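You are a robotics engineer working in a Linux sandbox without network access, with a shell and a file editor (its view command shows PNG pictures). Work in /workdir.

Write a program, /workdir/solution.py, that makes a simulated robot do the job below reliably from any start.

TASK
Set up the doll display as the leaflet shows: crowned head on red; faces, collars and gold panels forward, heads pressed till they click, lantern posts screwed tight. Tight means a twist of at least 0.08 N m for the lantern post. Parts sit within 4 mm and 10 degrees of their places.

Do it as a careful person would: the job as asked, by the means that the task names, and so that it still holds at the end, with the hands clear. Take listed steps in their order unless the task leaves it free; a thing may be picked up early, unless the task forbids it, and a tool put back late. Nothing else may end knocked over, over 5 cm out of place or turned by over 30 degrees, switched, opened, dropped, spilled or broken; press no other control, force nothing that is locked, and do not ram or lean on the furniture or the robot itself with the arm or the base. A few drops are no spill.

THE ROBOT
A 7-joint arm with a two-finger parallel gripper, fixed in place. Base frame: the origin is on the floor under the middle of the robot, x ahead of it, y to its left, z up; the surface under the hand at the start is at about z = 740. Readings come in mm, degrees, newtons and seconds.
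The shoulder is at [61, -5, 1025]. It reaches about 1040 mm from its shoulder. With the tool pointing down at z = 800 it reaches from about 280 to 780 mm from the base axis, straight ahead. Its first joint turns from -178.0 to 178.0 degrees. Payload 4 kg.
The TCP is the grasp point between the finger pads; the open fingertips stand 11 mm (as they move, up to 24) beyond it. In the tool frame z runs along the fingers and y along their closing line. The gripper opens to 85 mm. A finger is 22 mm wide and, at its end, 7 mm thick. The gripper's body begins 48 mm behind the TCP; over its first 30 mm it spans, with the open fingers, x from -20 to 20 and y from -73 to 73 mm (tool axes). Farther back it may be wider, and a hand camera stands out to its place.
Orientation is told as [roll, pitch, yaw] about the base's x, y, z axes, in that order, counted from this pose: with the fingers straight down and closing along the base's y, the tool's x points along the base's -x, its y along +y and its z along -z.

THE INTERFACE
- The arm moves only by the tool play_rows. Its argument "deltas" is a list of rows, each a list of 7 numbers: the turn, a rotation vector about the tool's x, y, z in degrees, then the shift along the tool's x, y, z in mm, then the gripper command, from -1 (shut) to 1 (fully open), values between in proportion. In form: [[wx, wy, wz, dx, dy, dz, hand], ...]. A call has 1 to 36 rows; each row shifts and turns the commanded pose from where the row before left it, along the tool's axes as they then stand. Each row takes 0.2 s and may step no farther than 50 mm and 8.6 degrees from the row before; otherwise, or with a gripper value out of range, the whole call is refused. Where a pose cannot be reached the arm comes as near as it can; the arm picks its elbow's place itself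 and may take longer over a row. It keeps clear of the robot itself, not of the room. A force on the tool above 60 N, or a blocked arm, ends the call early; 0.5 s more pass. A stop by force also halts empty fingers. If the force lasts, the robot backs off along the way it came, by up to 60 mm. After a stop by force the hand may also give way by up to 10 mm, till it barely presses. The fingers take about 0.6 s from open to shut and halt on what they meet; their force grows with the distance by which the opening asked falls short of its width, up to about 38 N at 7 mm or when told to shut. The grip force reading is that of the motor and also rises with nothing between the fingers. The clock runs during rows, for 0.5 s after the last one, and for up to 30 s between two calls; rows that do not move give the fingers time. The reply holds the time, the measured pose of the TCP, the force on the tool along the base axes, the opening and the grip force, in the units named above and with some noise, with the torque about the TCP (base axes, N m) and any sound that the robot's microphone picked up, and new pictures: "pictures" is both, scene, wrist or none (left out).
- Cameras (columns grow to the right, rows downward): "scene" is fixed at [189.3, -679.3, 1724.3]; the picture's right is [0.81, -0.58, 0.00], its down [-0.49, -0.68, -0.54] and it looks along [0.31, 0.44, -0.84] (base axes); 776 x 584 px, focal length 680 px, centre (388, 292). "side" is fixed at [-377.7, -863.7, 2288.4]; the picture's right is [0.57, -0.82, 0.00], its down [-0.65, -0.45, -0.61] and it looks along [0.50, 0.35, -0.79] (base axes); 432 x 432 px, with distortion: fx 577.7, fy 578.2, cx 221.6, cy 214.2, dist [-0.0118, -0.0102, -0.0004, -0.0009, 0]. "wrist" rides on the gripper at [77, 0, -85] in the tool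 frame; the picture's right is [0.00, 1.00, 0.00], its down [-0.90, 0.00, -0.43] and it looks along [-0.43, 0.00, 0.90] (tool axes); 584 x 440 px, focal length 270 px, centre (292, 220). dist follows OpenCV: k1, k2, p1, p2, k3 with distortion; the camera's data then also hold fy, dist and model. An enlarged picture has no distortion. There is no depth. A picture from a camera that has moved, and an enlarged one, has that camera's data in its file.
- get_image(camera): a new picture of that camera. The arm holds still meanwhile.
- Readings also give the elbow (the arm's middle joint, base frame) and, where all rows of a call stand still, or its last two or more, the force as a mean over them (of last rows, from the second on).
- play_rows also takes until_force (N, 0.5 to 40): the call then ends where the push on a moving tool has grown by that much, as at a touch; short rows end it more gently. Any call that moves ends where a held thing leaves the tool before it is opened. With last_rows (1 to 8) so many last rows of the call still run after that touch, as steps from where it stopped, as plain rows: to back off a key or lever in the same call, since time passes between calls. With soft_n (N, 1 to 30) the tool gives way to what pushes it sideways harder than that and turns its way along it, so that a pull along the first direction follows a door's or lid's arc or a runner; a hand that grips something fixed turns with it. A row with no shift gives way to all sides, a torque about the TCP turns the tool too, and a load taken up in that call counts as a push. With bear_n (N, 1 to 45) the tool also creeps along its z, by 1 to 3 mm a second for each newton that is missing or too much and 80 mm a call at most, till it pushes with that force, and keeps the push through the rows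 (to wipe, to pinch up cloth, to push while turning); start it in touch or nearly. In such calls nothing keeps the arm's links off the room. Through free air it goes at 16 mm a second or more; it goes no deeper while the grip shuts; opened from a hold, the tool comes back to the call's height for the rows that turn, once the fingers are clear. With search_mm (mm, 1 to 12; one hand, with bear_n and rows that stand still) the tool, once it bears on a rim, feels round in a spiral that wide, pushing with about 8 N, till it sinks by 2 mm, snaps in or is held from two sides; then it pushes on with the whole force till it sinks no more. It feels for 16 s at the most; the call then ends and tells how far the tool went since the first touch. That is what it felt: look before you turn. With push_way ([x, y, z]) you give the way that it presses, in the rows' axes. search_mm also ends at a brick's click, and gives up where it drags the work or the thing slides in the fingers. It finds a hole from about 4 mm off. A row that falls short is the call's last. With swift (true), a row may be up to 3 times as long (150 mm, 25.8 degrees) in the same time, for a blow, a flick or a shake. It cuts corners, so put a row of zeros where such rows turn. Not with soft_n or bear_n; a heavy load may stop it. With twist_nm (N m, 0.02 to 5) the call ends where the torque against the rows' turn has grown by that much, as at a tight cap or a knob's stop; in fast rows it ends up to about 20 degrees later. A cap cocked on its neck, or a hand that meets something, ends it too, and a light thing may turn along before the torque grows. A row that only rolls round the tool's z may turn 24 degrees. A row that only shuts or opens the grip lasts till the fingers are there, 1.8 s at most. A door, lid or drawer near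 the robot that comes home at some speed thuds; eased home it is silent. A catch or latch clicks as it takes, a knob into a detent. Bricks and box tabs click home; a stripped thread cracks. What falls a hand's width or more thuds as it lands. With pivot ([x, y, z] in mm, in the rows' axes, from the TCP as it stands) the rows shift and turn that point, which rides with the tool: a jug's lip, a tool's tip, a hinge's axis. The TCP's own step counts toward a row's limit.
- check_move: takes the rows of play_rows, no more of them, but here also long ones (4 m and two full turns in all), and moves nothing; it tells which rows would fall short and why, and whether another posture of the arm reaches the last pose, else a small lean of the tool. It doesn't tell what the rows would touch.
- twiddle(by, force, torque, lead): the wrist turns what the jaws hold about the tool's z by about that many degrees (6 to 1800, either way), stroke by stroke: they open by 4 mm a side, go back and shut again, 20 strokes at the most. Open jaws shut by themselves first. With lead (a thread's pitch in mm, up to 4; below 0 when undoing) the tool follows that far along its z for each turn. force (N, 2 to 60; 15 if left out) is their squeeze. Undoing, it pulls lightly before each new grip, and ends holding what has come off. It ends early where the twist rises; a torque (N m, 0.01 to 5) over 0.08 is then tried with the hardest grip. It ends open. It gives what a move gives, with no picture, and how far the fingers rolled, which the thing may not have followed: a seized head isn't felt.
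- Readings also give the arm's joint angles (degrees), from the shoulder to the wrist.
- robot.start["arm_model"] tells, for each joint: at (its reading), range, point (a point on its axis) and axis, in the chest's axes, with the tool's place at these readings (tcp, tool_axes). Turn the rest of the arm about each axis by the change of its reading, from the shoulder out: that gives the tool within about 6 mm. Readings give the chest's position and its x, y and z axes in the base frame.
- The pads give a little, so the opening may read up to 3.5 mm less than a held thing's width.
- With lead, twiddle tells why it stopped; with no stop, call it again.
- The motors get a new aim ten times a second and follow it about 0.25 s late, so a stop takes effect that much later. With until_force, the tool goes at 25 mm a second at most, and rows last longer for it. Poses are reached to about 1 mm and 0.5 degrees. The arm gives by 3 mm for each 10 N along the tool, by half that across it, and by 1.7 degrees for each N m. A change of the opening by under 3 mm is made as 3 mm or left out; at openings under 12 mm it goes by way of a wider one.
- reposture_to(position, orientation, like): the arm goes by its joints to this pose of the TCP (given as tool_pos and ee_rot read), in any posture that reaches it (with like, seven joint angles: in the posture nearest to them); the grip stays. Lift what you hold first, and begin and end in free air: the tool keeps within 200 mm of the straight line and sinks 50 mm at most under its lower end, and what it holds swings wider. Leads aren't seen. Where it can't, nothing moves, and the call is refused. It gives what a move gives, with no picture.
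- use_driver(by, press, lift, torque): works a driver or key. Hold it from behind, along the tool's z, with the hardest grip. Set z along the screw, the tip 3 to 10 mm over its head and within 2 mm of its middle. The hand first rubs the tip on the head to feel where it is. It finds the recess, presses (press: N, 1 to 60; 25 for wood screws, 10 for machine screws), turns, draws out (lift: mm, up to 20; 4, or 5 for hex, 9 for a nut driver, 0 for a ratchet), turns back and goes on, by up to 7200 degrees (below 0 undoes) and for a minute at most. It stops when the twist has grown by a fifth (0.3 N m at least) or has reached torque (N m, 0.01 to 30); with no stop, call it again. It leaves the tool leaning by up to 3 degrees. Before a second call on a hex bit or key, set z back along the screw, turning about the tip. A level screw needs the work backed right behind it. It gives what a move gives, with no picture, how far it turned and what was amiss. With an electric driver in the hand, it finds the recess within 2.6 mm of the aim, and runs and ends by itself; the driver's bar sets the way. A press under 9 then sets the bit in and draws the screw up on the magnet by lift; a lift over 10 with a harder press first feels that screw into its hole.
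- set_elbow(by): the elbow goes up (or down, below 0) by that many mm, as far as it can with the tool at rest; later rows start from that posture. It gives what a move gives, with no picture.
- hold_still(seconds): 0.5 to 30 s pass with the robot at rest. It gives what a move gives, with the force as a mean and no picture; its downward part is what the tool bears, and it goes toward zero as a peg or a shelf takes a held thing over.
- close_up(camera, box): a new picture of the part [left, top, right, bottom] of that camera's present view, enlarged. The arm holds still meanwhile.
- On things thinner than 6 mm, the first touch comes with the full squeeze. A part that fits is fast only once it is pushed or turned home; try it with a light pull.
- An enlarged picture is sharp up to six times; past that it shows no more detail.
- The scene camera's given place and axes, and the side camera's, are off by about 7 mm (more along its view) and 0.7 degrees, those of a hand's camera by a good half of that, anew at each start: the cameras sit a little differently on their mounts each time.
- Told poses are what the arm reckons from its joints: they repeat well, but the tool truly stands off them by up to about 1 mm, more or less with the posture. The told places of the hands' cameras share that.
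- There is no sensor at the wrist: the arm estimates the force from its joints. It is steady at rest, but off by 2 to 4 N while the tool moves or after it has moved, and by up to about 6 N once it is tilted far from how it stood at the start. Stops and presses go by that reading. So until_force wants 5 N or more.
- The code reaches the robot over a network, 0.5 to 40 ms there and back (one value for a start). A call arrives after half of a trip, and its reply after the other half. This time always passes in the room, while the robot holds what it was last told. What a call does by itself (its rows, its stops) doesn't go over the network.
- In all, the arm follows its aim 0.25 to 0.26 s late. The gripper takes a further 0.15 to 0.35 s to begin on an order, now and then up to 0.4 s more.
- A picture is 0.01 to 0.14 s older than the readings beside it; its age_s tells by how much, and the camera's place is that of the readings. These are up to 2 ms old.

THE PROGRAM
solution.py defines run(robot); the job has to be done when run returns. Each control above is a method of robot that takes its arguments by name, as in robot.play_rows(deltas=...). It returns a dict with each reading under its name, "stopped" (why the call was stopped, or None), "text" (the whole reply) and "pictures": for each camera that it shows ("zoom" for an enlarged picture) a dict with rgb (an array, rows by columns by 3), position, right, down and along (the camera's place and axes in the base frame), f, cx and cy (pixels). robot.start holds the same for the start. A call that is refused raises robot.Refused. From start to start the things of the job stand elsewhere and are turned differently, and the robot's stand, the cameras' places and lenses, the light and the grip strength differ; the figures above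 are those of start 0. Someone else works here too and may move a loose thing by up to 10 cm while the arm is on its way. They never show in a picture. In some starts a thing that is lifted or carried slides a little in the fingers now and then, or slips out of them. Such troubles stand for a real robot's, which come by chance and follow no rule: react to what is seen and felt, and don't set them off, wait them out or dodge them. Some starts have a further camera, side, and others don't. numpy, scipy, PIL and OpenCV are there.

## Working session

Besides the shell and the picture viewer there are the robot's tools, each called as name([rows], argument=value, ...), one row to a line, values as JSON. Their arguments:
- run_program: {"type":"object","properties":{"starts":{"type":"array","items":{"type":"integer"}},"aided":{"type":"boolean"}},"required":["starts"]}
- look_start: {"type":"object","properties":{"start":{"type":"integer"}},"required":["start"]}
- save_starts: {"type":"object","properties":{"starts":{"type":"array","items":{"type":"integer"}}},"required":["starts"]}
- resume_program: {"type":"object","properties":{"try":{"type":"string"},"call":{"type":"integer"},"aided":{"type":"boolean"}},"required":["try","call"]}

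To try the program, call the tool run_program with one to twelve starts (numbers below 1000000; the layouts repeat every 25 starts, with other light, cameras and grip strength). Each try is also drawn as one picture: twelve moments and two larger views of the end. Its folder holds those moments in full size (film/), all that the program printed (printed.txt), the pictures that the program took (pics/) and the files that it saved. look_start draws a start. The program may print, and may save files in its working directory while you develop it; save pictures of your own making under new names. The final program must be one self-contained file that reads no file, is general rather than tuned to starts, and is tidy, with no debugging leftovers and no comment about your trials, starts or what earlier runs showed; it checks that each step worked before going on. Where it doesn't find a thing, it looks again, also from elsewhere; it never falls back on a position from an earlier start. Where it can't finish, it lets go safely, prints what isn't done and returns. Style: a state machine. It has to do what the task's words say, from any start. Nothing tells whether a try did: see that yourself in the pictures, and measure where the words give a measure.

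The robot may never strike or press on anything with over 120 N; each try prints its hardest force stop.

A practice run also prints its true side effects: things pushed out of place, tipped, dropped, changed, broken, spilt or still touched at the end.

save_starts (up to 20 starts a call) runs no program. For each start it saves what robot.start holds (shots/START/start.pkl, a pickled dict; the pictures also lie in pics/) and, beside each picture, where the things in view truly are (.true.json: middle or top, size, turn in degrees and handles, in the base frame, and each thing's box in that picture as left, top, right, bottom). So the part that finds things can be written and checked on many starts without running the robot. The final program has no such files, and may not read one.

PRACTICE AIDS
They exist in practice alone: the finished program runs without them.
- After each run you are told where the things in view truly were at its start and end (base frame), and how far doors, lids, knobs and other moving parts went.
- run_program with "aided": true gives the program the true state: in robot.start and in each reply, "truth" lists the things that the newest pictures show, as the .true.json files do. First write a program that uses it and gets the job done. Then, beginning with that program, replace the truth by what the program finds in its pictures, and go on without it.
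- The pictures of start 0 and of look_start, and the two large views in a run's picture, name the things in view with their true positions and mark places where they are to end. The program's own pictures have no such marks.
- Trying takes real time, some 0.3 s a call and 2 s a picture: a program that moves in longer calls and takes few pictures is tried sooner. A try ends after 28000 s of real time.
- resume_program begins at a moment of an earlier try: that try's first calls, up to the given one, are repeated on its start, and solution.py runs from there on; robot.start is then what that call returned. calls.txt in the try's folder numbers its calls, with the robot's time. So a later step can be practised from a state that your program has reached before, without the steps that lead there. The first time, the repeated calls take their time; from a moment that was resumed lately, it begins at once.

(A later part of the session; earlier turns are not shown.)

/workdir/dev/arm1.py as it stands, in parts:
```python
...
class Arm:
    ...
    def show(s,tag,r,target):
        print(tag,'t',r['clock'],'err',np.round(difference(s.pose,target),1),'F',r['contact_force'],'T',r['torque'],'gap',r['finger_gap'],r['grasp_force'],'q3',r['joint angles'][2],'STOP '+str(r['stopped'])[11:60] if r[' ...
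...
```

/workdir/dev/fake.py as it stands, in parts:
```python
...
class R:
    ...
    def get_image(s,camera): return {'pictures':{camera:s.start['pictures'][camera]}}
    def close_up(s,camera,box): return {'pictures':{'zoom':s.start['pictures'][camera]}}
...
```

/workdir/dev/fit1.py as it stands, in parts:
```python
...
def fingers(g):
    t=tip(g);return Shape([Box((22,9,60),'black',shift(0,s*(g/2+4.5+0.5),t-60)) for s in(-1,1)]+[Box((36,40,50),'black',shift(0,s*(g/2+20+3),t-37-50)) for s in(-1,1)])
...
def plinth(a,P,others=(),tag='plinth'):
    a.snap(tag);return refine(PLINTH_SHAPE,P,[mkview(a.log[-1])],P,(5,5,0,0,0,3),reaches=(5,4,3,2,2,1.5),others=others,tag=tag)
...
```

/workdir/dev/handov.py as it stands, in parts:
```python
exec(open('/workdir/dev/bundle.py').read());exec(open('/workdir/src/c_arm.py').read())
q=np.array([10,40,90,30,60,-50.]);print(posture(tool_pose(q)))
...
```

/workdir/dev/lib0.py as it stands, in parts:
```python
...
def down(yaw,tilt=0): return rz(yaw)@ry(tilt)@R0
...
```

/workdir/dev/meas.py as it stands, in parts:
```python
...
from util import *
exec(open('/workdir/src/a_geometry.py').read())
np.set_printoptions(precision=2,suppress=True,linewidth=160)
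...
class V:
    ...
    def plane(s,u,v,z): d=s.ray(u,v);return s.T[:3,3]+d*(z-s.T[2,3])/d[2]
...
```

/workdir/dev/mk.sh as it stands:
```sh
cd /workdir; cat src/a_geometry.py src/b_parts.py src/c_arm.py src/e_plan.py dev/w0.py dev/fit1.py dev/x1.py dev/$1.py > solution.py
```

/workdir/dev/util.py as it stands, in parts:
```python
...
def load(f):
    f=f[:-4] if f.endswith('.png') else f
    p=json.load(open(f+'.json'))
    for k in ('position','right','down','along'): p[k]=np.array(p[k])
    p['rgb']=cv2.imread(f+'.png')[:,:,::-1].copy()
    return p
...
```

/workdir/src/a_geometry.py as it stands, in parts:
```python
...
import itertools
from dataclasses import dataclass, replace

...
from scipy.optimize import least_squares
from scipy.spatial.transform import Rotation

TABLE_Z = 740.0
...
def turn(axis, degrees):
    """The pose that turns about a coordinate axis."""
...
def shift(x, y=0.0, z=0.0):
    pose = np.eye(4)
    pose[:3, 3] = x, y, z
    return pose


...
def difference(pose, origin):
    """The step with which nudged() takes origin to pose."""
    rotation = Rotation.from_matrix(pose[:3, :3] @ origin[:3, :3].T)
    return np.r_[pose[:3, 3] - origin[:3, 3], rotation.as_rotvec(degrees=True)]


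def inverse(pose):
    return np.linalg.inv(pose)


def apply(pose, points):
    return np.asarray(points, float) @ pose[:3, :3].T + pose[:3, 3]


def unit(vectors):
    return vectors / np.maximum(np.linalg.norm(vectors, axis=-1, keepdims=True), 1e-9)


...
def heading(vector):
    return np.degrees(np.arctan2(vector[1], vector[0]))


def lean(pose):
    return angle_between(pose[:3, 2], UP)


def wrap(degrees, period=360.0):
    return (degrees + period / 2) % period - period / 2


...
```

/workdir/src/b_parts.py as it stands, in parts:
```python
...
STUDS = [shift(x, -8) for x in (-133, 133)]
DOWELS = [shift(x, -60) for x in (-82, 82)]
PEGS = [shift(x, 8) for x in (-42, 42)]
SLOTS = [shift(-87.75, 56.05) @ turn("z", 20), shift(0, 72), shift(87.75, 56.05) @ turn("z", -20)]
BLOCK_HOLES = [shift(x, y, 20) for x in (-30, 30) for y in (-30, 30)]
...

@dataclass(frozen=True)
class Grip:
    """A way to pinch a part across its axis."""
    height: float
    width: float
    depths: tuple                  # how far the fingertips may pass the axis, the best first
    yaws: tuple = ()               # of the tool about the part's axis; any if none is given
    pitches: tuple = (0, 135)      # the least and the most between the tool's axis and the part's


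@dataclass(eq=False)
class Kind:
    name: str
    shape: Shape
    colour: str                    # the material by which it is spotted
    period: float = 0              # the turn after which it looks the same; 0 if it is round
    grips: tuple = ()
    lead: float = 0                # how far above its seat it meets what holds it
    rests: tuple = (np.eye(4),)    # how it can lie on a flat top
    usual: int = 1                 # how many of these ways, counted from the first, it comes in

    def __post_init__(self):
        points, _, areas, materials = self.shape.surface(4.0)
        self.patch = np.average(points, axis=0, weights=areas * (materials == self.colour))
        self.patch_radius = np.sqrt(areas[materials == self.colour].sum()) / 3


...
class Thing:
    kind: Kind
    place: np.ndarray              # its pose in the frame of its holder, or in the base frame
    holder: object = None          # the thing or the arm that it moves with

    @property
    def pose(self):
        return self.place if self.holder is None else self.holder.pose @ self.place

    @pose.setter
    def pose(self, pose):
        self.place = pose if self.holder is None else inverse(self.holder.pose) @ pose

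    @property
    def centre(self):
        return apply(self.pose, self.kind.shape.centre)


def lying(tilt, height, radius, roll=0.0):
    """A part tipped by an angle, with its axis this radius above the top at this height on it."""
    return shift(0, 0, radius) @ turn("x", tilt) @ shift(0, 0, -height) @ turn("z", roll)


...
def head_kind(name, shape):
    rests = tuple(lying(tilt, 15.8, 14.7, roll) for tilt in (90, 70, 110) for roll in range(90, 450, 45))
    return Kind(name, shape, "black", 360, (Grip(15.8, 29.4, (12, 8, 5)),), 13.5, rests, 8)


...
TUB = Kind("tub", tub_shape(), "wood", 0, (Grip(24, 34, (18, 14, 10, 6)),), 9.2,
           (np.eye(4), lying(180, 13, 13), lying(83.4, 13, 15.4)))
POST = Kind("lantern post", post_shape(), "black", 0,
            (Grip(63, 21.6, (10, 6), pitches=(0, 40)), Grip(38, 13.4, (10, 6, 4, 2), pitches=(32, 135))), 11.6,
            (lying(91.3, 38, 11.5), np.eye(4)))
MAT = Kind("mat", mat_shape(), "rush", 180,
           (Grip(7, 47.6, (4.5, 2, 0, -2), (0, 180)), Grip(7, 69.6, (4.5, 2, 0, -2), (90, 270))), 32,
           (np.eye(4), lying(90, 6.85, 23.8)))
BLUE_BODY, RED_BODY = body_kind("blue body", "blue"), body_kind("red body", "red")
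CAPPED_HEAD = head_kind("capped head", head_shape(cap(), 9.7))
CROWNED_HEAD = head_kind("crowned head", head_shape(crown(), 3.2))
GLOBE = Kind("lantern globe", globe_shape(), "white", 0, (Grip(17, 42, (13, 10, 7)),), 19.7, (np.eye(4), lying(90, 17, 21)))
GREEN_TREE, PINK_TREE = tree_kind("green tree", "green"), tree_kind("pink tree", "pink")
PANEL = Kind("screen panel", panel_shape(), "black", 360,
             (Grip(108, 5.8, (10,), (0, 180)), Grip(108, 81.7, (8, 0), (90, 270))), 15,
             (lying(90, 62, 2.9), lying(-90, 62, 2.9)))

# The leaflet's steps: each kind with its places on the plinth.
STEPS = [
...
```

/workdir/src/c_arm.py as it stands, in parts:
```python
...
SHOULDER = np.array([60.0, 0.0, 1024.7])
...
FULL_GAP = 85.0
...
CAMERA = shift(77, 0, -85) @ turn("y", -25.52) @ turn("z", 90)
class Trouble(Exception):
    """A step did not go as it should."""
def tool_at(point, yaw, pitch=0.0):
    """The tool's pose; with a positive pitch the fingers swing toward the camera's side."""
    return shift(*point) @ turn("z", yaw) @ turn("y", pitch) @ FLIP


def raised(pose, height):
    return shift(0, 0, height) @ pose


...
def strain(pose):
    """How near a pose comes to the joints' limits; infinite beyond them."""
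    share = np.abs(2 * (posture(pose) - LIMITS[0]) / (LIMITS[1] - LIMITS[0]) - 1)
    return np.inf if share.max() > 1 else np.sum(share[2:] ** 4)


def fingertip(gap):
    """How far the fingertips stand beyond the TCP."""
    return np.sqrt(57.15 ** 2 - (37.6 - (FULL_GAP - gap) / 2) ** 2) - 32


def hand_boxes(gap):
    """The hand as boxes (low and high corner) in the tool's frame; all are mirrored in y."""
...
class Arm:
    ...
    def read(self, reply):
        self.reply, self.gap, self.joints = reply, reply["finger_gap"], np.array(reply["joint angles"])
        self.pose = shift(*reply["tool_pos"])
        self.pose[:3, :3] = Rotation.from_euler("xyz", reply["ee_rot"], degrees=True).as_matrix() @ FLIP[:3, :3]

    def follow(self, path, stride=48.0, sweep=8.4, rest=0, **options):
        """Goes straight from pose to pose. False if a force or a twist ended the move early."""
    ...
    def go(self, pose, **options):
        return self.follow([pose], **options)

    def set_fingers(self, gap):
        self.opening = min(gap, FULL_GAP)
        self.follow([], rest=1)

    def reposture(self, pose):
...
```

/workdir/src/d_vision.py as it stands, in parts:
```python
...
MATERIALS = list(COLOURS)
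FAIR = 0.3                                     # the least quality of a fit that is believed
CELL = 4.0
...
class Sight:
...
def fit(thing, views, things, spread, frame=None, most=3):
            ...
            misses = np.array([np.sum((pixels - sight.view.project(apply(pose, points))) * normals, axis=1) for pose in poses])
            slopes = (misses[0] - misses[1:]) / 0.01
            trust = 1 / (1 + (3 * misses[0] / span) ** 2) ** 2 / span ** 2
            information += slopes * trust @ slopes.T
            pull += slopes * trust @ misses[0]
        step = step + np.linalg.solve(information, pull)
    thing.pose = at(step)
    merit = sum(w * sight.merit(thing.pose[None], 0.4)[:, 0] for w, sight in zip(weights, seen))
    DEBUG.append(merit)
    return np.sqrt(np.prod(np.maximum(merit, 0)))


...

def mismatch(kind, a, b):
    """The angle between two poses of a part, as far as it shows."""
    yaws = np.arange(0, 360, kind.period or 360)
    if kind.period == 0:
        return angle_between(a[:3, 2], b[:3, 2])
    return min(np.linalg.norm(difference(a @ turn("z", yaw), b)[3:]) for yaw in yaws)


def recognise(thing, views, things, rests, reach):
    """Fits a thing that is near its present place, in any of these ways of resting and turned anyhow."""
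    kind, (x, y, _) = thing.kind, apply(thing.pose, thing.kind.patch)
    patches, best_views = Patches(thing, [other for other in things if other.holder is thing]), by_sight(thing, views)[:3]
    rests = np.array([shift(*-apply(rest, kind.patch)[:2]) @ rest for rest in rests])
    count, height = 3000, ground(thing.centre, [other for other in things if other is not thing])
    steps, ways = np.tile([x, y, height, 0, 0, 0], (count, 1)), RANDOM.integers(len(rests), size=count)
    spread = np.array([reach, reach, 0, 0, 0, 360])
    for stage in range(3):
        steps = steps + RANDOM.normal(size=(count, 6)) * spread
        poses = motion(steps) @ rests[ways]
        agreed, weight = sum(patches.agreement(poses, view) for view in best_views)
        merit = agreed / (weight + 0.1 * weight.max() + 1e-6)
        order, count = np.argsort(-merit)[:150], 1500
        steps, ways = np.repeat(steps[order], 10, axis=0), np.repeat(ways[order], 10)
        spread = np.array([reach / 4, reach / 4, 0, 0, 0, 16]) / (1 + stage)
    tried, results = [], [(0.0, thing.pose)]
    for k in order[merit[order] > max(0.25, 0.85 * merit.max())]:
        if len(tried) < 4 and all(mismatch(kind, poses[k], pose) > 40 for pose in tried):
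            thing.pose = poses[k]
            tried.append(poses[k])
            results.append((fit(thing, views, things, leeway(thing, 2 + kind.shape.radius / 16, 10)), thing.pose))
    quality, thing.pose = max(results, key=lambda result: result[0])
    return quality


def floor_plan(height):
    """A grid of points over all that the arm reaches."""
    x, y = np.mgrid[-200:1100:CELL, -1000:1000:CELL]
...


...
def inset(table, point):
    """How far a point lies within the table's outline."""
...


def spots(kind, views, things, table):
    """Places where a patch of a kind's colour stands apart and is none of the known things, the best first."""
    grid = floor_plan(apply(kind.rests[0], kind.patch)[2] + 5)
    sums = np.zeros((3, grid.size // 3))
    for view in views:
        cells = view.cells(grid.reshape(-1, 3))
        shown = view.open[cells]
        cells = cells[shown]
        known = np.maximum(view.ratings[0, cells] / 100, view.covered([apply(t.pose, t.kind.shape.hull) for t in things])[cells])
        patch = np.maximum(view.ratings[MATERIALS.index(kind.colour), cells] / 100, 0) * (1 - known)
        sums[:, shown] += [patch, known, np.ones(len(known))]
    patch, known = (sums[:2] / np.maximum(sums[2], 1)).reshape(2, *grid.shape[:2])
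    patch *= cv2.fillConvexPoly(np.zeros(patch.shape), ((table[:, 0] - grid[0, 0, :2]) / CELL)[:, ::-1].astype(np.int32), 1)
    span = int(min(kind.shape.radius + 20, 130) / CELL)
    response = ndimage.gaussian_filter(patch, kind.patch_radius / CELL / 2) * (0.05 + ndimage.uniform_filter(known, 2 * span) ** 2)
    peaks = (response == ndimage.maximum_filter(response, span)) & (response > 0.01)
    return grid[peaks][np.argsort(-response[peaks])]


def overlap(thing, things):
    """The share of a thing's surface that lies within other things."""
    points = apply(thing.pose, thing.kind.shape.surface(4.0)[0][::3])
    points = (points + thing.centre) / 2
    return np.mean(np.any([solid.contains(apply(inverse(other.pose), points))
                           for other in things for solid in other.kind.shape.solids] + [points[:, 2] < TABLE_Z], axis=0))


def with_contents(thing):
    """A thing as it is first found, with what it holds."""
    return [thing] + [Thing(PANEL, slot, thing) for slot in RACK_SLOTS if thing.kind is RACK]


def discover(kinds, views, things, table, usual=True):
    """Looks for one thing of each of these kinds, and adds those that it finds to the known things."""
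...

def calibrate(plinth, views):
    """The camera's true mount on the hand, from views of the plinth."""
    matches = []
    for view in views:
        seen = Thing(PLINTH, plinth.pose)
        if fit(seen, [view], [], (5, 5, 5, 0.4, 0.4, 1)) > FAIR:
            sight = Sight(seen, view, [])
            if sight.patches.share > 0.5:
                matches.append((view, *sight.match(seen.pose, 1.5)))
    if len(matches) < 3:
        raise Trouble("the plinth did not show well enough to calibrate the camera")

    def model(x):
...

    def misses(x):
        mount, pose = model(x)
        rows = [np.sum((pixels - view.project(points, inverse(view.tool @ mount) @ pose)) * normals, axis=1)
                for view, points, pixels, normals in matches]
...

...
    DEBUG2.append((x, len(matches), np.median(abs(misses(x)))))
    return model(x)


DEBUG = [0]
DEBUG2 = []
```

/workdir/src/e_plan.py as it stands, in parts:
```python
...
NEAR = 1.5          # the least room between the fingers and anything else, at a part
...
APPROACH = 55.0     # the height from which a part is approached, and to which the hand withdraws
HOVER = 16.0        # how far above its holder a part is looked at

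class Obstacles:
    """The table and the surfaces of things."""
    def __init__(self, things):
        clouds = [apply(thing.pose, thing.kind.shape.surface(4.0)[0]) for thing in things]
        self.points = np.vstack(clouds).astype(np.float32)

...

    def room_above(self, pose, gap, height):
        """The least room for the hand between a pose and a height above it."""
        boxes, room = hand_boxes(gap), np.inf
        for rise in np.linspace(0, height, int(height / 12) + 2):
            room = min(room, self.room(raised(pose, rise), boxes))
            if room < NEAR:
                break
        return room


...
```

```bash
cd /workdir && cat dev/e6.py dev/e7.py dev/e8.py; cat runs/016_start0/printed.txt | cut -c1-260 | head -40; python - <<'E'
import pickle
s=pickle.load(open('/workdir/shots/0/start.pkl','rb'));print([j['range'] for j in s['arm_model']['joints']] if 'joints' in s['arm_model'] else s['arm_model']);print(s.keys())
L=pickle.load(open('/workdir/runs/017_start0/log.pkl','rb'));print([(l['tag'],l['pic']['rgb'].shape,round(l['pic']['f'])) for l in L][:8],L[1]['pic'].keys())
E
```

```text
def run(robot):
    t0=time.time();a=A(robot);a.reposture(tool_at([520,-130,1000],170))
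    try:
        th,p,rel=take(a,'post1',alike(POST,W['plinth'].pose@STUDS[1]))
        goal,D,rel=carry(a,'post1',th,p,rel,11.6);insert(a,D,11.6)
        goal=a.pose@rel;scene(a,goal[:3,3]+[0,0,40],70,'in');leave(a,th,goal,p);scene(a,goal[:3,3]+[0,0,40],70,'free')
        a.snap('free',th.centre,55);P=W['plinth'].pose@STUDS[1];th.pose=refine(POST.shape,toward(goal,P,0)@shift(0,0,goal[2,3]-P[2,3]),[mkview(a.log[-1])],P,(.5,.5,5,3,3,0),tag='free')
        G=tool_at(apply(th.pose,[0,0,63+24-10]),165);a.opening=36
        a.follow(route(a.aim,raised(G,40),Obstacles(W.values()),40));a.snap('top',th.centre,50);a.go(G,stride=5,until_force=8);a.show('top',G)
        print('real',time.time()-t0)
    finally: save(a)
def run(robot):
    t0=time.time();a=A(robot);a.opening=36;th=W['post1']
    try:
        G=a.pose;a.go(raised(G,40));a.snap('host');H=W['plinth']
        H.pose=refine(H.kind.shape,H.pose,[mkview(a.log[-1])],H.pose,(5,5,0,0,0,3),reaches=(5,4,3,2,2,1.5))
        P=H.pose@STUDS[1];th.pose=raised(P,3.3)
        def meas(tag):
            a.snap(tag,th.centre,50);th.pose=refine(POST.shape,th.pose,[mkview(a.log[-1])],P,(1,1,5,3,3,0),tag=tag);print('  post in stud frame',difference(inverse(P)@th.pose,np.eye(4)))
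        meas('top')
        G=tool_at(apply(th.pose,[0,0,63+24-10]),165);a.go(G,stride=10);a.show('top',G)
        a.read(robot.twiddle(by=360,force=15,torque=0.15,lead=1));a.aim=a.pose;a.show('tw',G);print(a.reply['text']);print('real',time.time()-t0)
        a.go(raised(a.pose,40));meas('after 1');a.go(raised(a.aim,-40))
        a.read(robot.twiddle(by=1440,force=15,torque=0.15,lead=1));a.aim=a.pose;a.show('tw',G);print('real',time.time()-t0)
        a.go(raised(a.pose,40));meas('after 2')
    finally: save(a)
def run(robot):
    a=A(robot);a.opening=32;tot=[0]
    def tz(tag):
        r=a.reply;print(tag,tot[0],'t',r['clock'],'z',r['tool_pos'][2],'T',r['torque'],'F',r['contact_force'],'q7',r['joint angles'][6],'gap',r['finger_gap'],r['stopped'] and r['stopped'][:60],[l for l in r['text'].split('\n') if 'sound' in l or 'hear' in l or 'crack' in l])
    def roll(deg,per,rest=0,**k):
        n=int(np.ceil(abs(deg)/per));h=float(2*a.opening/85-1);a.read(robot.play_rows(deltas=[[0,0,deg/n,0,0,0,h]]*n+[[0]*6+[h]]*rest,**k));a.aim=a.pose
    def pl():
        G=a.pose;a.go(raised(G,40));a.snap('host');H=W['plinth']
        H.pose=refine(H.kind.shape,H.pose,[mkview(a.log[-1])],H.pose,(5,5,0,0,0,3),reaches=(8,6,5,4,3,2,2,1.5));a.go(G)
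    for s in range(3):
        roll(-180,23);tz('back');pl();a.set_fingers(0);tz('grip')
        for i in range(9): roll(20,8);tot[0]+=20;tz('hard')
        a.set_fingers(32);tz('open')
    roll(-180,23);pl()
    scene(a,a.pose[:3,3],150,'end');a.dump()
back 0 t 186.4 z 845.8 T [0.12, -0.27, -0.14] F [-0.8, -0.4, 1.3] q7 -21.2 gap 32.5 None []
   fit  [ 0.37 -0.69  0.    0.    0.    0.  ] sd [0.09 0.08 0.   0.   0.   0.07] res 0.32 1484
grip 0 t 189.3 z 845.4 T [0.07, -0.48, -0.09] F [-2.7, -1.1, 1.1] q7 -21.4 gap 21.2 None []
hard 20 t 190.4 z 845.3 T [0.25, -0.49, 0.2] F [-1.3, -1.8, -0.4] q7 -38.8 gap 21.2 None []
hard 40 t 191.6 z 845.2 T [0.14, -0.41, 0.17] F [-1.0, -1.4, 0.9] q7 -57.2 gap 20.4 None []
hard 60 t 192.7 z 845.1 T [0.27, -0.58, 0.16] F [-1.7, -2.0, 1.2] q7 -75.2 gap 21.2 None []
hard 80 t 193.8 z 845.5 T [0.06, -0.54, 0.12] F [-2.8, -0.8, 0.4] q7 -92.7 gap 21.2 None []
hard 100 t 195.6 z 845.4 T [0.12, -0.24, 0.09] F [-0.6, -0.2, 0.4] q7 -110.4 gap 20.8 None []
hard 120 t 196.7 z 845.2 T [0.05, -0.08, 0.19] F [-1.0, 0.3, 0.0] q7 -126.3 gap 20.8 None []
hard 140 t 197.8 z 845.3 T [-0.05, -0.41, 0.24] F [-2.1, -0.2, 0.1] q7 -143.6 gap 20.8 None []
hard 160 t 198.9 z 845.4 T [0.22, -0.29, 0.16] F [-0.8, -1.2, 0.3] q7 -161.1 gap 21.2 None []
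hard 180 t 200.0 z 845.5 T [0.15, -0.41, 0.17] F [-0.9, -1.6, -0.4] q7 -169.9 gap 21.2 None []
open 180 t 201.9 z 845.3 T [0.12, -0.42, -0.18] F [-2.0, -0.4, 0.1] q7 -170.5 gap 32.5 None []
back 180 t 205.2 z 845.7 T [0.16, -0.46, -0.12] F [-1.9, -0.8, -0.9] q7 -22.6 gap 32.5 None []
   fit  [ 0.55  0.3  -0.    0.   -0.   -0.12] sd [0.08 0.08 0.   0.   0.   0.07] res 0.28 1434
grip 180 t 208.1 z 845.5 T [0.1, -0.27, -0.17] F [-1.2, -0.2, 1.0] q7 -22.6 gap 21.2 None []
hard 200 t 209.2 z 845.3 T [0.12, -0.33, 0.39] F [-0.7, -0.5, 1.1] q7 -40.0 gap 21.2 None []
hard 220 t 210.3 z 845.3 T [0.18, -0.35, 0.15] F [-1.6, -1.4, -0.8] q7 -58.4 gap 20.4 None []
hard 240 t 211.4 z 845.1 T [0.28, -0.54, 0.04] F [-1.3, -1.4, 0.7] q7 -76.6 gap 21.2 None []
hard 260 t 212.5 z 845.0 T [0.21, -0.24, 0.15] F [-2.1, -1.7, 1.1] q7 -93.9 gap 21.2 None []
hard 280 t 214.4 z 845.0 T [0.07, -0.28, -0.01] F [-0.6, -0.9, -0.5] q7 -111.5 gap 20.8 None []
hard 300 t 215.5 z 845.2 T [0.13, -0.26, 0.2] F [-0.7, -0.8, -0.8] q7 -129.1 gap 20.8 None []
hard 320 t 216.6 z 845.4 T [0.05, -0.28, 0.24] F [-1.9, -0.9, -0.2] q7 -145.1 gap 20.8 None []
hard 340 t 217.7 z 845.5 T [0.27, -0.43, 0.15] F [-0.9, -2.8, -0.8] q7 -161.5 gap 21.2 None []
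hard 360 t 218.8 z 845.5 T [0.12, -0.49, 0.25] F [-1.8, -1.5, 0.0] q7 -171.0 gap 21.2 None []
open 360 t 220.7 z 845.4 T [-0.02, -0.37, -0.08] F [-1.2, -0.5, 0.3] q7 -171.8 gap 32.5 None []
back 360 t 223.9 z 846.3 T [0.09, -0.58, -0.13] F [-2.4, -0.7, 1.5] q7 -22.2 gap 32.5 None []
   fit  [-0.85 -0.45  0.    0.   -0.    0.01] sd [0.08 0.08 0.   0.   0.   0.07] res 0.29 1405
grip 360 t 226.9 z 846.0 T [0.15, -0.3, -0.11] F [-1.0, -1.4, -0.1] q7 -22.3 gap 21.2 None []
hard 380 t 228.0 z 845.8 T [0.4, -0.22, 0.32] F [-0.5, -2.4, 1.1] q7 -39.9 gap 21.6 None []
hard 400 t 229.1 z 845.8 T [0.04, -0.25, 0.14] F [-1.4, -1.2, 0.6] q7 -58.3 gap 20.4 None []
hard 420 t 230.3 z 845.9 T [-0.01, -0.38, 0.15] F [-1.1, -1.1, 0.5] q7 -76.3 gap 21.2 None []
hard 440 t 231.4 z 845.9 T [0.12, -0.21, 0.24] F [-0.7, -1.2, 0.2] q7 -93.8 gap 21.2 None []
hard 460 t 232.5 z 845.7 T [-0.08, -0.15, 0.17] F [-1.1, 0.6, -0.1] q7 -111.3 gap 21.2 None []
hard 480 t 233.6 z 845.6 T [-0.12, -0.24, 0.18] F [-0.3, -0.3, 0.0] q7 -127.6 gap 20.8 None []
hard 500 t 234.7 z 845.5 T [0.08, -0.47, 0.14] F [-1.1, -1.1, -0.8] q7 -145.5 gap 20.8 None []
hard 520 t 235.8 z 845.4 T [0.04, -0.33, 0.25] F [-1.4, -1.1, -0.1] q7 -161.3 gap 21.2 None []
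hard 540 t 236.9 z 845.1 T [0.16, -0.36, 0.22] F [-1.3, -1.4, -0.5] q7 -170.2 gap 21.2 None []
open 540 t 238.0 z 846.3 T [0.07, -0.39, -0.14] F [-2.0, -0.5, -1.2] q7 -170.6 gap 32.5 None []
   fit  [ 0.67 -0.02 -0.    0.   -0.   -0.08] sd [0.08 0.08 0.   0.   0.   0.06] res 0.27 1442
{'at': [10.76, 30.44, 42.79, 84.01, -20.99, 73.76, -146.03], 'range': [[-175.0, 175.0], [-126.0, 126.0], [-175.0, 175.0], [2.0, 145.0], [-175.0, 175.0], [-117.0, 117.0], [-175.0, 175.0]], 'point': [[60.0, 0.0, -128.4], [61.0, -5.3, 0.0], [166.9, 8.4, 181.4], [274.4, 33.5, 360.6], [443.2, -73.0, 300.1], [527.6, -129.6, 270.5], [527.7, -129.5, 103.0]], 'axis': [[0.0, 0.0, 1.0], [-0.1867, 0.9824, 0.0], [-0.4977, -0.0946, -0.8622], [0.4384, 0.8303, -0.3441], [-0.7963, 0.5364, 0.2797], [0.5586, 0.8294, -0.0003], [0.0002, 0.0002, 1.0]], 'slides': [False, False, False, False, False, False, False], 'tcp': [527.6, -129.5, -39.0], 'tool_axes': [[-1.0, -0.0001, 0.0002], [-0.0001, 1.0, -0.0002], [-0.0002, -0.0002, -1.0]]}
dict_keys(['stopped', 'text', 'clock', 'tool_pos', 'ee_rot', 'contact_force', 'torque', 'finger_gap', 'grasp_force', 'joint angles', 'elbow', 'chest position', 'chest axes', 'pictures', 'arm_model'])
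[('host', (440, 584, 3), 270), ('tub1 pre', (440, 584, 3), 1202), ('tub1 host', (440, 584, 3), 270), ('tub1 held', (440, 584, 3), 874), ('tub1 in', (584, 776, 3), 4053), ('tub1 free', (440, 584, 3), 1202), ('mat1 pre', (440, 584, 3), 828), ('mat1 host', (440, 584, 3), 270)] dict_keys(['position', 'right', 'down', 'along', 'f', 'cx', 'cy', 'age_s', 'rgb'])
```

```bash
cd /workdir && python - <<'E'
s=open('src/b_parts.py').read()
s=s.replace('''    pitches: tuple = (0, 135)      # the least and the most between the tool's axis and the part's
''','''    pitches: tuple = (0, 135)      # the least and the most between the tool's axis and the part's

    def tool(self, yaw, pitch):
        """The tool's pose in the part's frame."""
        return tool_at((0, 0, self.height), yaw, pitch) @ shift(0, 0, self.depths[0] - fingertip(self.width))
''')
s=s.replace('''    usual: int = 1                 # how many of these ways, counted from the first, it comes in
''','''    usual: int = 1                 # how many of these ways, counted from the first, it comes in
    proud: float = 0               # how far above its seat it stands till it is pressed or screwed
''')
s=s.replace('''    place: np.ndarray              # its pose in the frame of its holder, or in the base frame
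    holder: object = None          # the thing or the arm that it moves with
''','''    place: np.ndarray = None       # its pose in the frame of its holder, or in the base frame; None if unknown
    holder: object = None          # the thing or the arm that it moves with

    @property
    def known(self):
        return self.place is not None and getattr(self.holder, "known", True)
''')
s=s.replace('''        return apply(self.pose, self.kind.shape.centre)

''','''        return apply(self.pose, self.kind.shape.centre)

    def hand_over(self, holder):
        pose, self.holder = self.pose, holder
        self.pose = pose

''')
s=s.replace("13.5, rests, 8)","13.5, rests, 8, 3.6)").replace("(lying(91.3, 38, 11.5), np.eye(4)))","(lying(91.3, 38, 11.5), np.eye(4)), proud=3.3)")
a=s.index("# The leaflet's steps")
s=s[:a]+'''HEADS = (CAPPED_HEAD, CROWNED_HEAD)
TREES = (GREEN_TREE, PINK_TREE)

# The parts in the order of the leaflet's steps, with their places on the plinth.
LEAFLET_ORDER = [
    *[(TUB, seat) for seat in DOWELS],
    *[(POST, seat) for seat in STUDS],
    *[(MAT, seat) for seat in PEGS],
    *[(kind, shift(0, 0, 13.7) @ seat) for kind, seat in zip((BLUE_BODY, RED_BODY), PEGS)],
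    *[(kind, shift(0, 0, 56.9) @ seat) for kind, seat in zip(HEADS, PEGS)],
    *[(GLOBE, shift(0, 0, 64) @ seat) for seat in STUDS],
    *[(kind, shift(0, 0, 9.2) @ seat) for kind, seat in zip(TREES, DOWELS)],
    *[(PANEL, seat) for seat in SLOTS],
]


def alike(kind, pose):
    """Poses in which a part looks the same."""
    return [pose @ turn("z", angle) for angle in np.arange(0, 360, kind.period or 15)]


def matched(kind, pose, reference):
    """Of the poses in which a part looks the same, the one that is nearest to the reference."""
    between = inverse(pose) @ reference
    angle = heading([between[0, 0] + between[1, 1], between[1, 0] - between[0, 1]])
    return pose @ turn("z", angle - (wrap(angle, kind.period) if kind.period else 0))


def mismatch(kind, pose, reference):
    """The distance and the angle between two poses of a part, as far as they show."""
    middles = [apply(p, (0, 0, kind.shape.centre[2])) for p in (pose, reference)]
    return np.linalg.norm(np.subtract(*middles)), np.linalg.norm(difference(matched(kind, pose, reference), reference)[3:])
'''
s=s.replace('SLOTS = [shift(-87.75, 56.05) @ turn("z", 20), shift(0, 72), shift(87.75','SLOTS = [shift(0, 72), shift(-87.75, 56.05) @ turn("z", 20), shift(87.75')
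open('src/b_parts.py','w').write(s)

s=open('src/c_arm.py').read()
s=s.replace('''    def set_fingers(self, gap):
        self.opening = min(gap, FULL_GAP)
        self.follow([], rest=1)
''','''    def settle(self, pose, **options):
        """Goes to a pose, and corrects what it misses it by."""
        self.go(pose, **options)
        if np.abs(difference(self.pose, pose)).max() > 0.5:
            self.aim = self.pose
            self.go(pose)

    def set_fingers(self, gap, rest=1):
        self.opening = min(gap, FULL_GAP)
        self.follow([], rest=rest)

    def straighten(self):
        """Brings the elbow back into the arm's upright plane."""
        if abs(self.joints[2]) > 12:
            self.read(self.robot.set_elbow(by=200))
            self.aim = self.pose

    def picture(self, box=None):
        """A picture of the hand camera, or an enlarged part of one."""
        reply = self.robot.get_image(camera="wrist") if box is None else self.robot.close_up(camera="wrist", box=box)
        if "tool_pos" in reply:
            self.read(reply)
        return reply["pictures"]["wrist" if box is None else "zoom"]
''')
open('src/c_arm.py','w').write(s)

s=open('src/e_plan.py').read()
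s=s.replace("self.points = np.vstack(clouds).astype(np.float32)","self.points = np.vstack([np.empty((0, 3))] + clouds).astype(np.float32)")
a=s.index("@dataclass\nclass Grasp")
s=s[:a]+'''def viewpoints(target, distance, spin=0.0, tilts=(10, 20, 30, 40, 0)):
    """Poses within reach from which the camera sees a point, above the fingers."""
    for tilt in tilts:
        tool = tool_at((0, 0, 0), heading(target - SHOULDER) + 180, tilt) @ turn("z", spin)
        tool = shift(*target - apply(tool @ CAMERA, distance * unit(np.array([0, -0.3, 1.0])))) @ tool
        if np.isfinite(strain(tool)):
            yield tool


def survey_poses(offset=0.0):
    """An outer and an inner sweep, which show all of the table that the arm reaches."""
    bearings, poses = np.arange(-70, 81, 30) + offset, []
    for radius, distance, tilt, sweep in ((730, 440, 25, bearings), (450, 420, 10, bearings[::-1])):
        for angle in sweep:
            poses += viewpoints(apply(shift(*SHOULDER[:2]) @ turn("z", angle), (radius, 0, TABLE_Z)), distance, tilts=[tilt])
    return poses


@dataclass
class Transfer:
    grip: Grip
    grasp: np.ndarray  # the tool's pose in the part's frame
    goal: np.ndarray
    gaps: tuple        # the fingers' openings before the part is taken and after it is set down
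    cost: float


def grasps(kind, pose):
    """The grasps of a part at this pose in which the fingers close about level and point downward."""
    up = pose[2, :3]
    level = heading(up) if np.hypot(up[0], up[1]) > 0.1 else 0.0
    for grip in kind.grips:
        for yaw in grip.yaws or level + np.arange(0, 360, 15):
            if abs(turn("z", yaw)[:3, 1] @ up) < 0.2:
                for pitch in np.arange(-135, 136, 7.5):
                    if grip.pitches[0] <= abs(pitch) <= grip.pitches[1] and grip.tool(yaw, pitch)[:3, 2] @ up < -0.4:
                        yield grip, grip.tool(yaw, pitch)


def awkwardness(tool):
    """What speaks against working at this pose of the tool, and rising from it."""
    return max(strain(tool), strain(raised(tool, APPROACH))) + ((180 - lean(tool)) / 35) ** 2


def stance(thing, tool, width, obstacles, least):
    """The best opening of the fingers round a part, and the room that they have then."""
    own, options = Obstacles([thing]), [(-1.0, 0.0)]
    if obstacles.room(tool, hand_boxes(width)) >= least and own.room(tool, hand_boxes(width + 4)) >= least - NEAR:
        for gap in sorted({min(width + slack, FULL_GAP) for slack in (7, 13, 22)}):
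            room = own.room_above(tool, gap, APPROACH, least)
            if room >= least:
                options.append((min(room, obstacles.room_above(tool, gap, APPROACH, least) + 0.01 * room), gap))
    return max(options)[::-1]


def plan_transfer(thing, goals, others, held=None):
    """The best way to take a part and set it at one of these poses in one grasp, if there is any.
    held is the grip of a part that is in the hand already."""
    kind, obstacles, options, least = thing.kind, Obstacles(others), [], 0.1 if held else NEAR
    for grip, grasp in [(held, inverse(thing.place))] if held else grasps(kind, thing.pose):
        cost = 0 if held else awkwardness(thing.pose @ grasp) + kind.grips.index(grip)
        for goal in goals if np.isfinite(cost) else ():
            tool = goal @ grasp
            if abs(tool[2, 1]) < 0.3 and tool[2, 2] < -0.4:
                options.append((cost + awkwardness(tool), grip, grasp, goal))
    best, stances = None, {}
    for cost, grip, grasp, goal in sorted(options, key=lambda option: option[0]):
        if cost > (best.cost if best else 1e9) - 0.3:
            break
        for rank, depth in enumerate(grip.depths[:1 if held else None]):
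            deep, ends = grasp @ shift(0, 0, depth - grip.depths[0]), []
            for pose in [goal] if held else [thing.pose, goal]:
                key = (pose @ deep).round(1).tobytes()
                if key not in stances:
                    stances[key] = stance(Thing(kind, pose), pose @ deep, grip.width, obstacles, least)
                if stances[key][1] < least:
                    break
                ends.append(stances[key])
            else:
                total = cost + 0.3 * rank + sum(2 / room - 0.18 for _, room in ends)
                if best is None or total < best.cost:
                    best = Transfer(grip, deep, goal, (ends[0][0], ends[-1][0]), total)
    return best


def free_spots(near, things, table):
    """Two places on the table with room around them, in easy reach and not far from a point."""
    grid = floor_plan(0)[::5, ::5].reshape(-1, 3)
    grid = grid[[inset(table, point) > 70 for point in grid]]
    clearance = KDTree(Obstacles(things).points[:, :2]).query(grid[:, :2])[0]
    worth = np.minimum(clearance, 110) - 0.25 * abs(np.linalg.norm((grid - SHOULDER)[:, :2], axis=1) - 520) \\
        - 0.02 * np.linalg.norm(grid - near, axis=1)
    first = grid[worth.argmax()]
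    return first, grid[(worth - 1000 * (np.linalg.norm(grid - first, axis=1) < 150)).argmax()]


def plan_strokes(post, others):
    """The pitch of the tool and its yaws, from first to last, for the strokes that screw a post down."""
    grip, obstacles, options = POST.grips[0], Obstacles(others), []
    boxes, yaws = hand_boxes(grip.width + SLACK), np.arange(720, 0, -7.5)
    for pitch in (0, 10, 20, 30, 37, -10, -20, -30, -37):
        tools = [post.pose @ grip.tool(yaw, pitch) for yaw in yaws[:48]]
        free = [np.isfinite(strain(tool)) and obstacles.room(tool, boxes) > 5 for tool in tools] * 2
        for first in range(48):
            if free[first] and np.isfinite(strain(raised(tools[first], APPROACH))):
                count = min((free[first:] + [False]).index(False), 37)
                options.append((count * (1 if pitch else 2.5) - 0.1 * abs(pitch), pitch, yaws[first:first + count]))
    _, pitch, yaws = max(options, key=lambda option: option[0], default=(0, 0, ()))
    if len(yaws) < 5:
        raise Trouble("there is no room to turn the post")
    return pitch, yaws
'''
s=s.replace("def room_above(self, pose, gap, height):","def room_above(self, pose, gap, height, least):").replace("            if room < NEAR:\n                break\n        return room","            if room < least:\n                break\n        return room")
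s=s.replace("HOVER = 16.0 ","SLACK = 11.0        # how far the fingers open between two strokes of screwing\nHOVER = 16.0 ")
open('src/e_plan.py','w').write(s)
s=open('src/a_geometry.py').read()
s=s.replace("from dataclasses import dataclass, replace","from dataclasses import dataclass").replace("from scipy.spatial.transform","from scipy.spatial import KDTree\nfrom scipy.spatial.transform")
open('src/a_geometry.py','w').write(s)

s=open('src/d_vision.py').read()
a=s.index("def mismatch(");b=s.index("def recognise(");s=s[:a]+s[b:]
s=s.replace("mismatch(kind, poses[k], pose) > 40","mismatch(kind, poses[k], pose)[1] > 40")
s=s.replace("    patch *= cv2.fillConvexPoly(np.zeros(patch.shape), ((table[:, 0] - grid[0, 0, :2]) / CELL)[:, ::-1].astype(np.int32), 1)\n",
"    top = cv2.fillConvexPoly(np.zeros(patch.shape), ((table[:, 0] - grid[0, 0, :2]) / CELL)[:, ::-1].astype(np.int32), 1)\n    patch, known = patch * top, np.maximum(known, 1 - top)\n")
a=s.index("def with_contents(");b=s.index("def calibrate(")
s=s[:a]+'''def discover(lost, views, things, table, usual=True):
    """Looks for those of the things whose places are unknown, and places the ones that it finds."""
    options = []
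    for kind, thing in {thing.kind: thing for thing in lost}.items():
        rests = kind.rests[:kind.usual] if usual else kind.rests
        for spot in spots(kind, views, present(things), table)[:sum(other.kind is kind for other in lost) + 4]:
            thing.place = shift(*spot[:2] - apply(rests[0], kind.patch)[:2], TABLE_Z) @ rests[0]
            options.append((recognise(thing, views, present(things), rests, 5 + kind.patch_radius / 3), kind, thing.place))
            thing.place = None
    for quality, kind, pose in sorted(options, key=lambda option: -option[0]):
        thing = next((thing for thing in lost if thing.kind is kind and not thing.known), None)
        if thing and quality > GOOD and overlap(Thing(kind, pose), present(things)) < 0.2:
            thing.place = pose


def present(things):
    return [thing for thing in things if thing.known]


'''+s[b:]
s=s.replace("FAIR = 0.3                                     # the least quality of a fit that is believed","FAIR = 0.3                                     # the least quality of a fit that confirms a thing\nGOOD = 0.42                                    # the least with which a thing is newly found")
s=s.replace("    DEBUG.append(merit)\n","").replace("    DEBUG2.append((x, len(matches), np.median(abs(misses(x)))))\n","").replace("DEBUG = [0]\nDEBUG2 = []\n","").rstrip()+"\n"
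s=s.replace("for other in things for solid in other.kind.shape.solids] + [points[:, 2] < TABLE_Z]","for other in things for solid in other.kind.shape.solids] + [points[:, 2] < TABLE_Z]")
open('src/d_vision.py','w').write(s)
E
tail -30 src/d_vision.py
```

```text
            thing.place = pose


def present(things):
    return [thing for thing in things if thing.known]


def calibrate(plinth, views):
    """The camera's true mount on the hand, from views of the plinth."""
    matches = []
    for view in views:
        seen = Thing(PLINTH, plinth.pose)
        if fit(seen, [view], [], (5, 5, 5, 0.4, 0.4, 1)) > FAIR:
            sight = Sight(seen, view, [])
            if sight.patches.share > 0.5:
                matches.append((view, *sight.match(seen.pose, 1.5)))
    if len(matches) < 3:
        raise Trouble("the plinth did not show well enough to calibrate the camera")

    def model(x):
        return CAMERA @ motion(x[:6]), nudged(plinth.pose, [*x[6:8], 0, 0, 0, x[8]])

    def misses(x):
        mount, pose = model(x)
        rows = [np.sum((pixels - view.project(points, inverse(view.tool @ mount) @ pose)) * normals, axis=1)
                for view, points, pixels, normals in matches]
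        return np.concatenate(rows + [x / [1, 1, 1, 0.1, 0.1, 0.1, 9, 9, 9]])

    x = least_squares(misses, np.zeros(9), loss="soft_l1").x
    return model(x)
```

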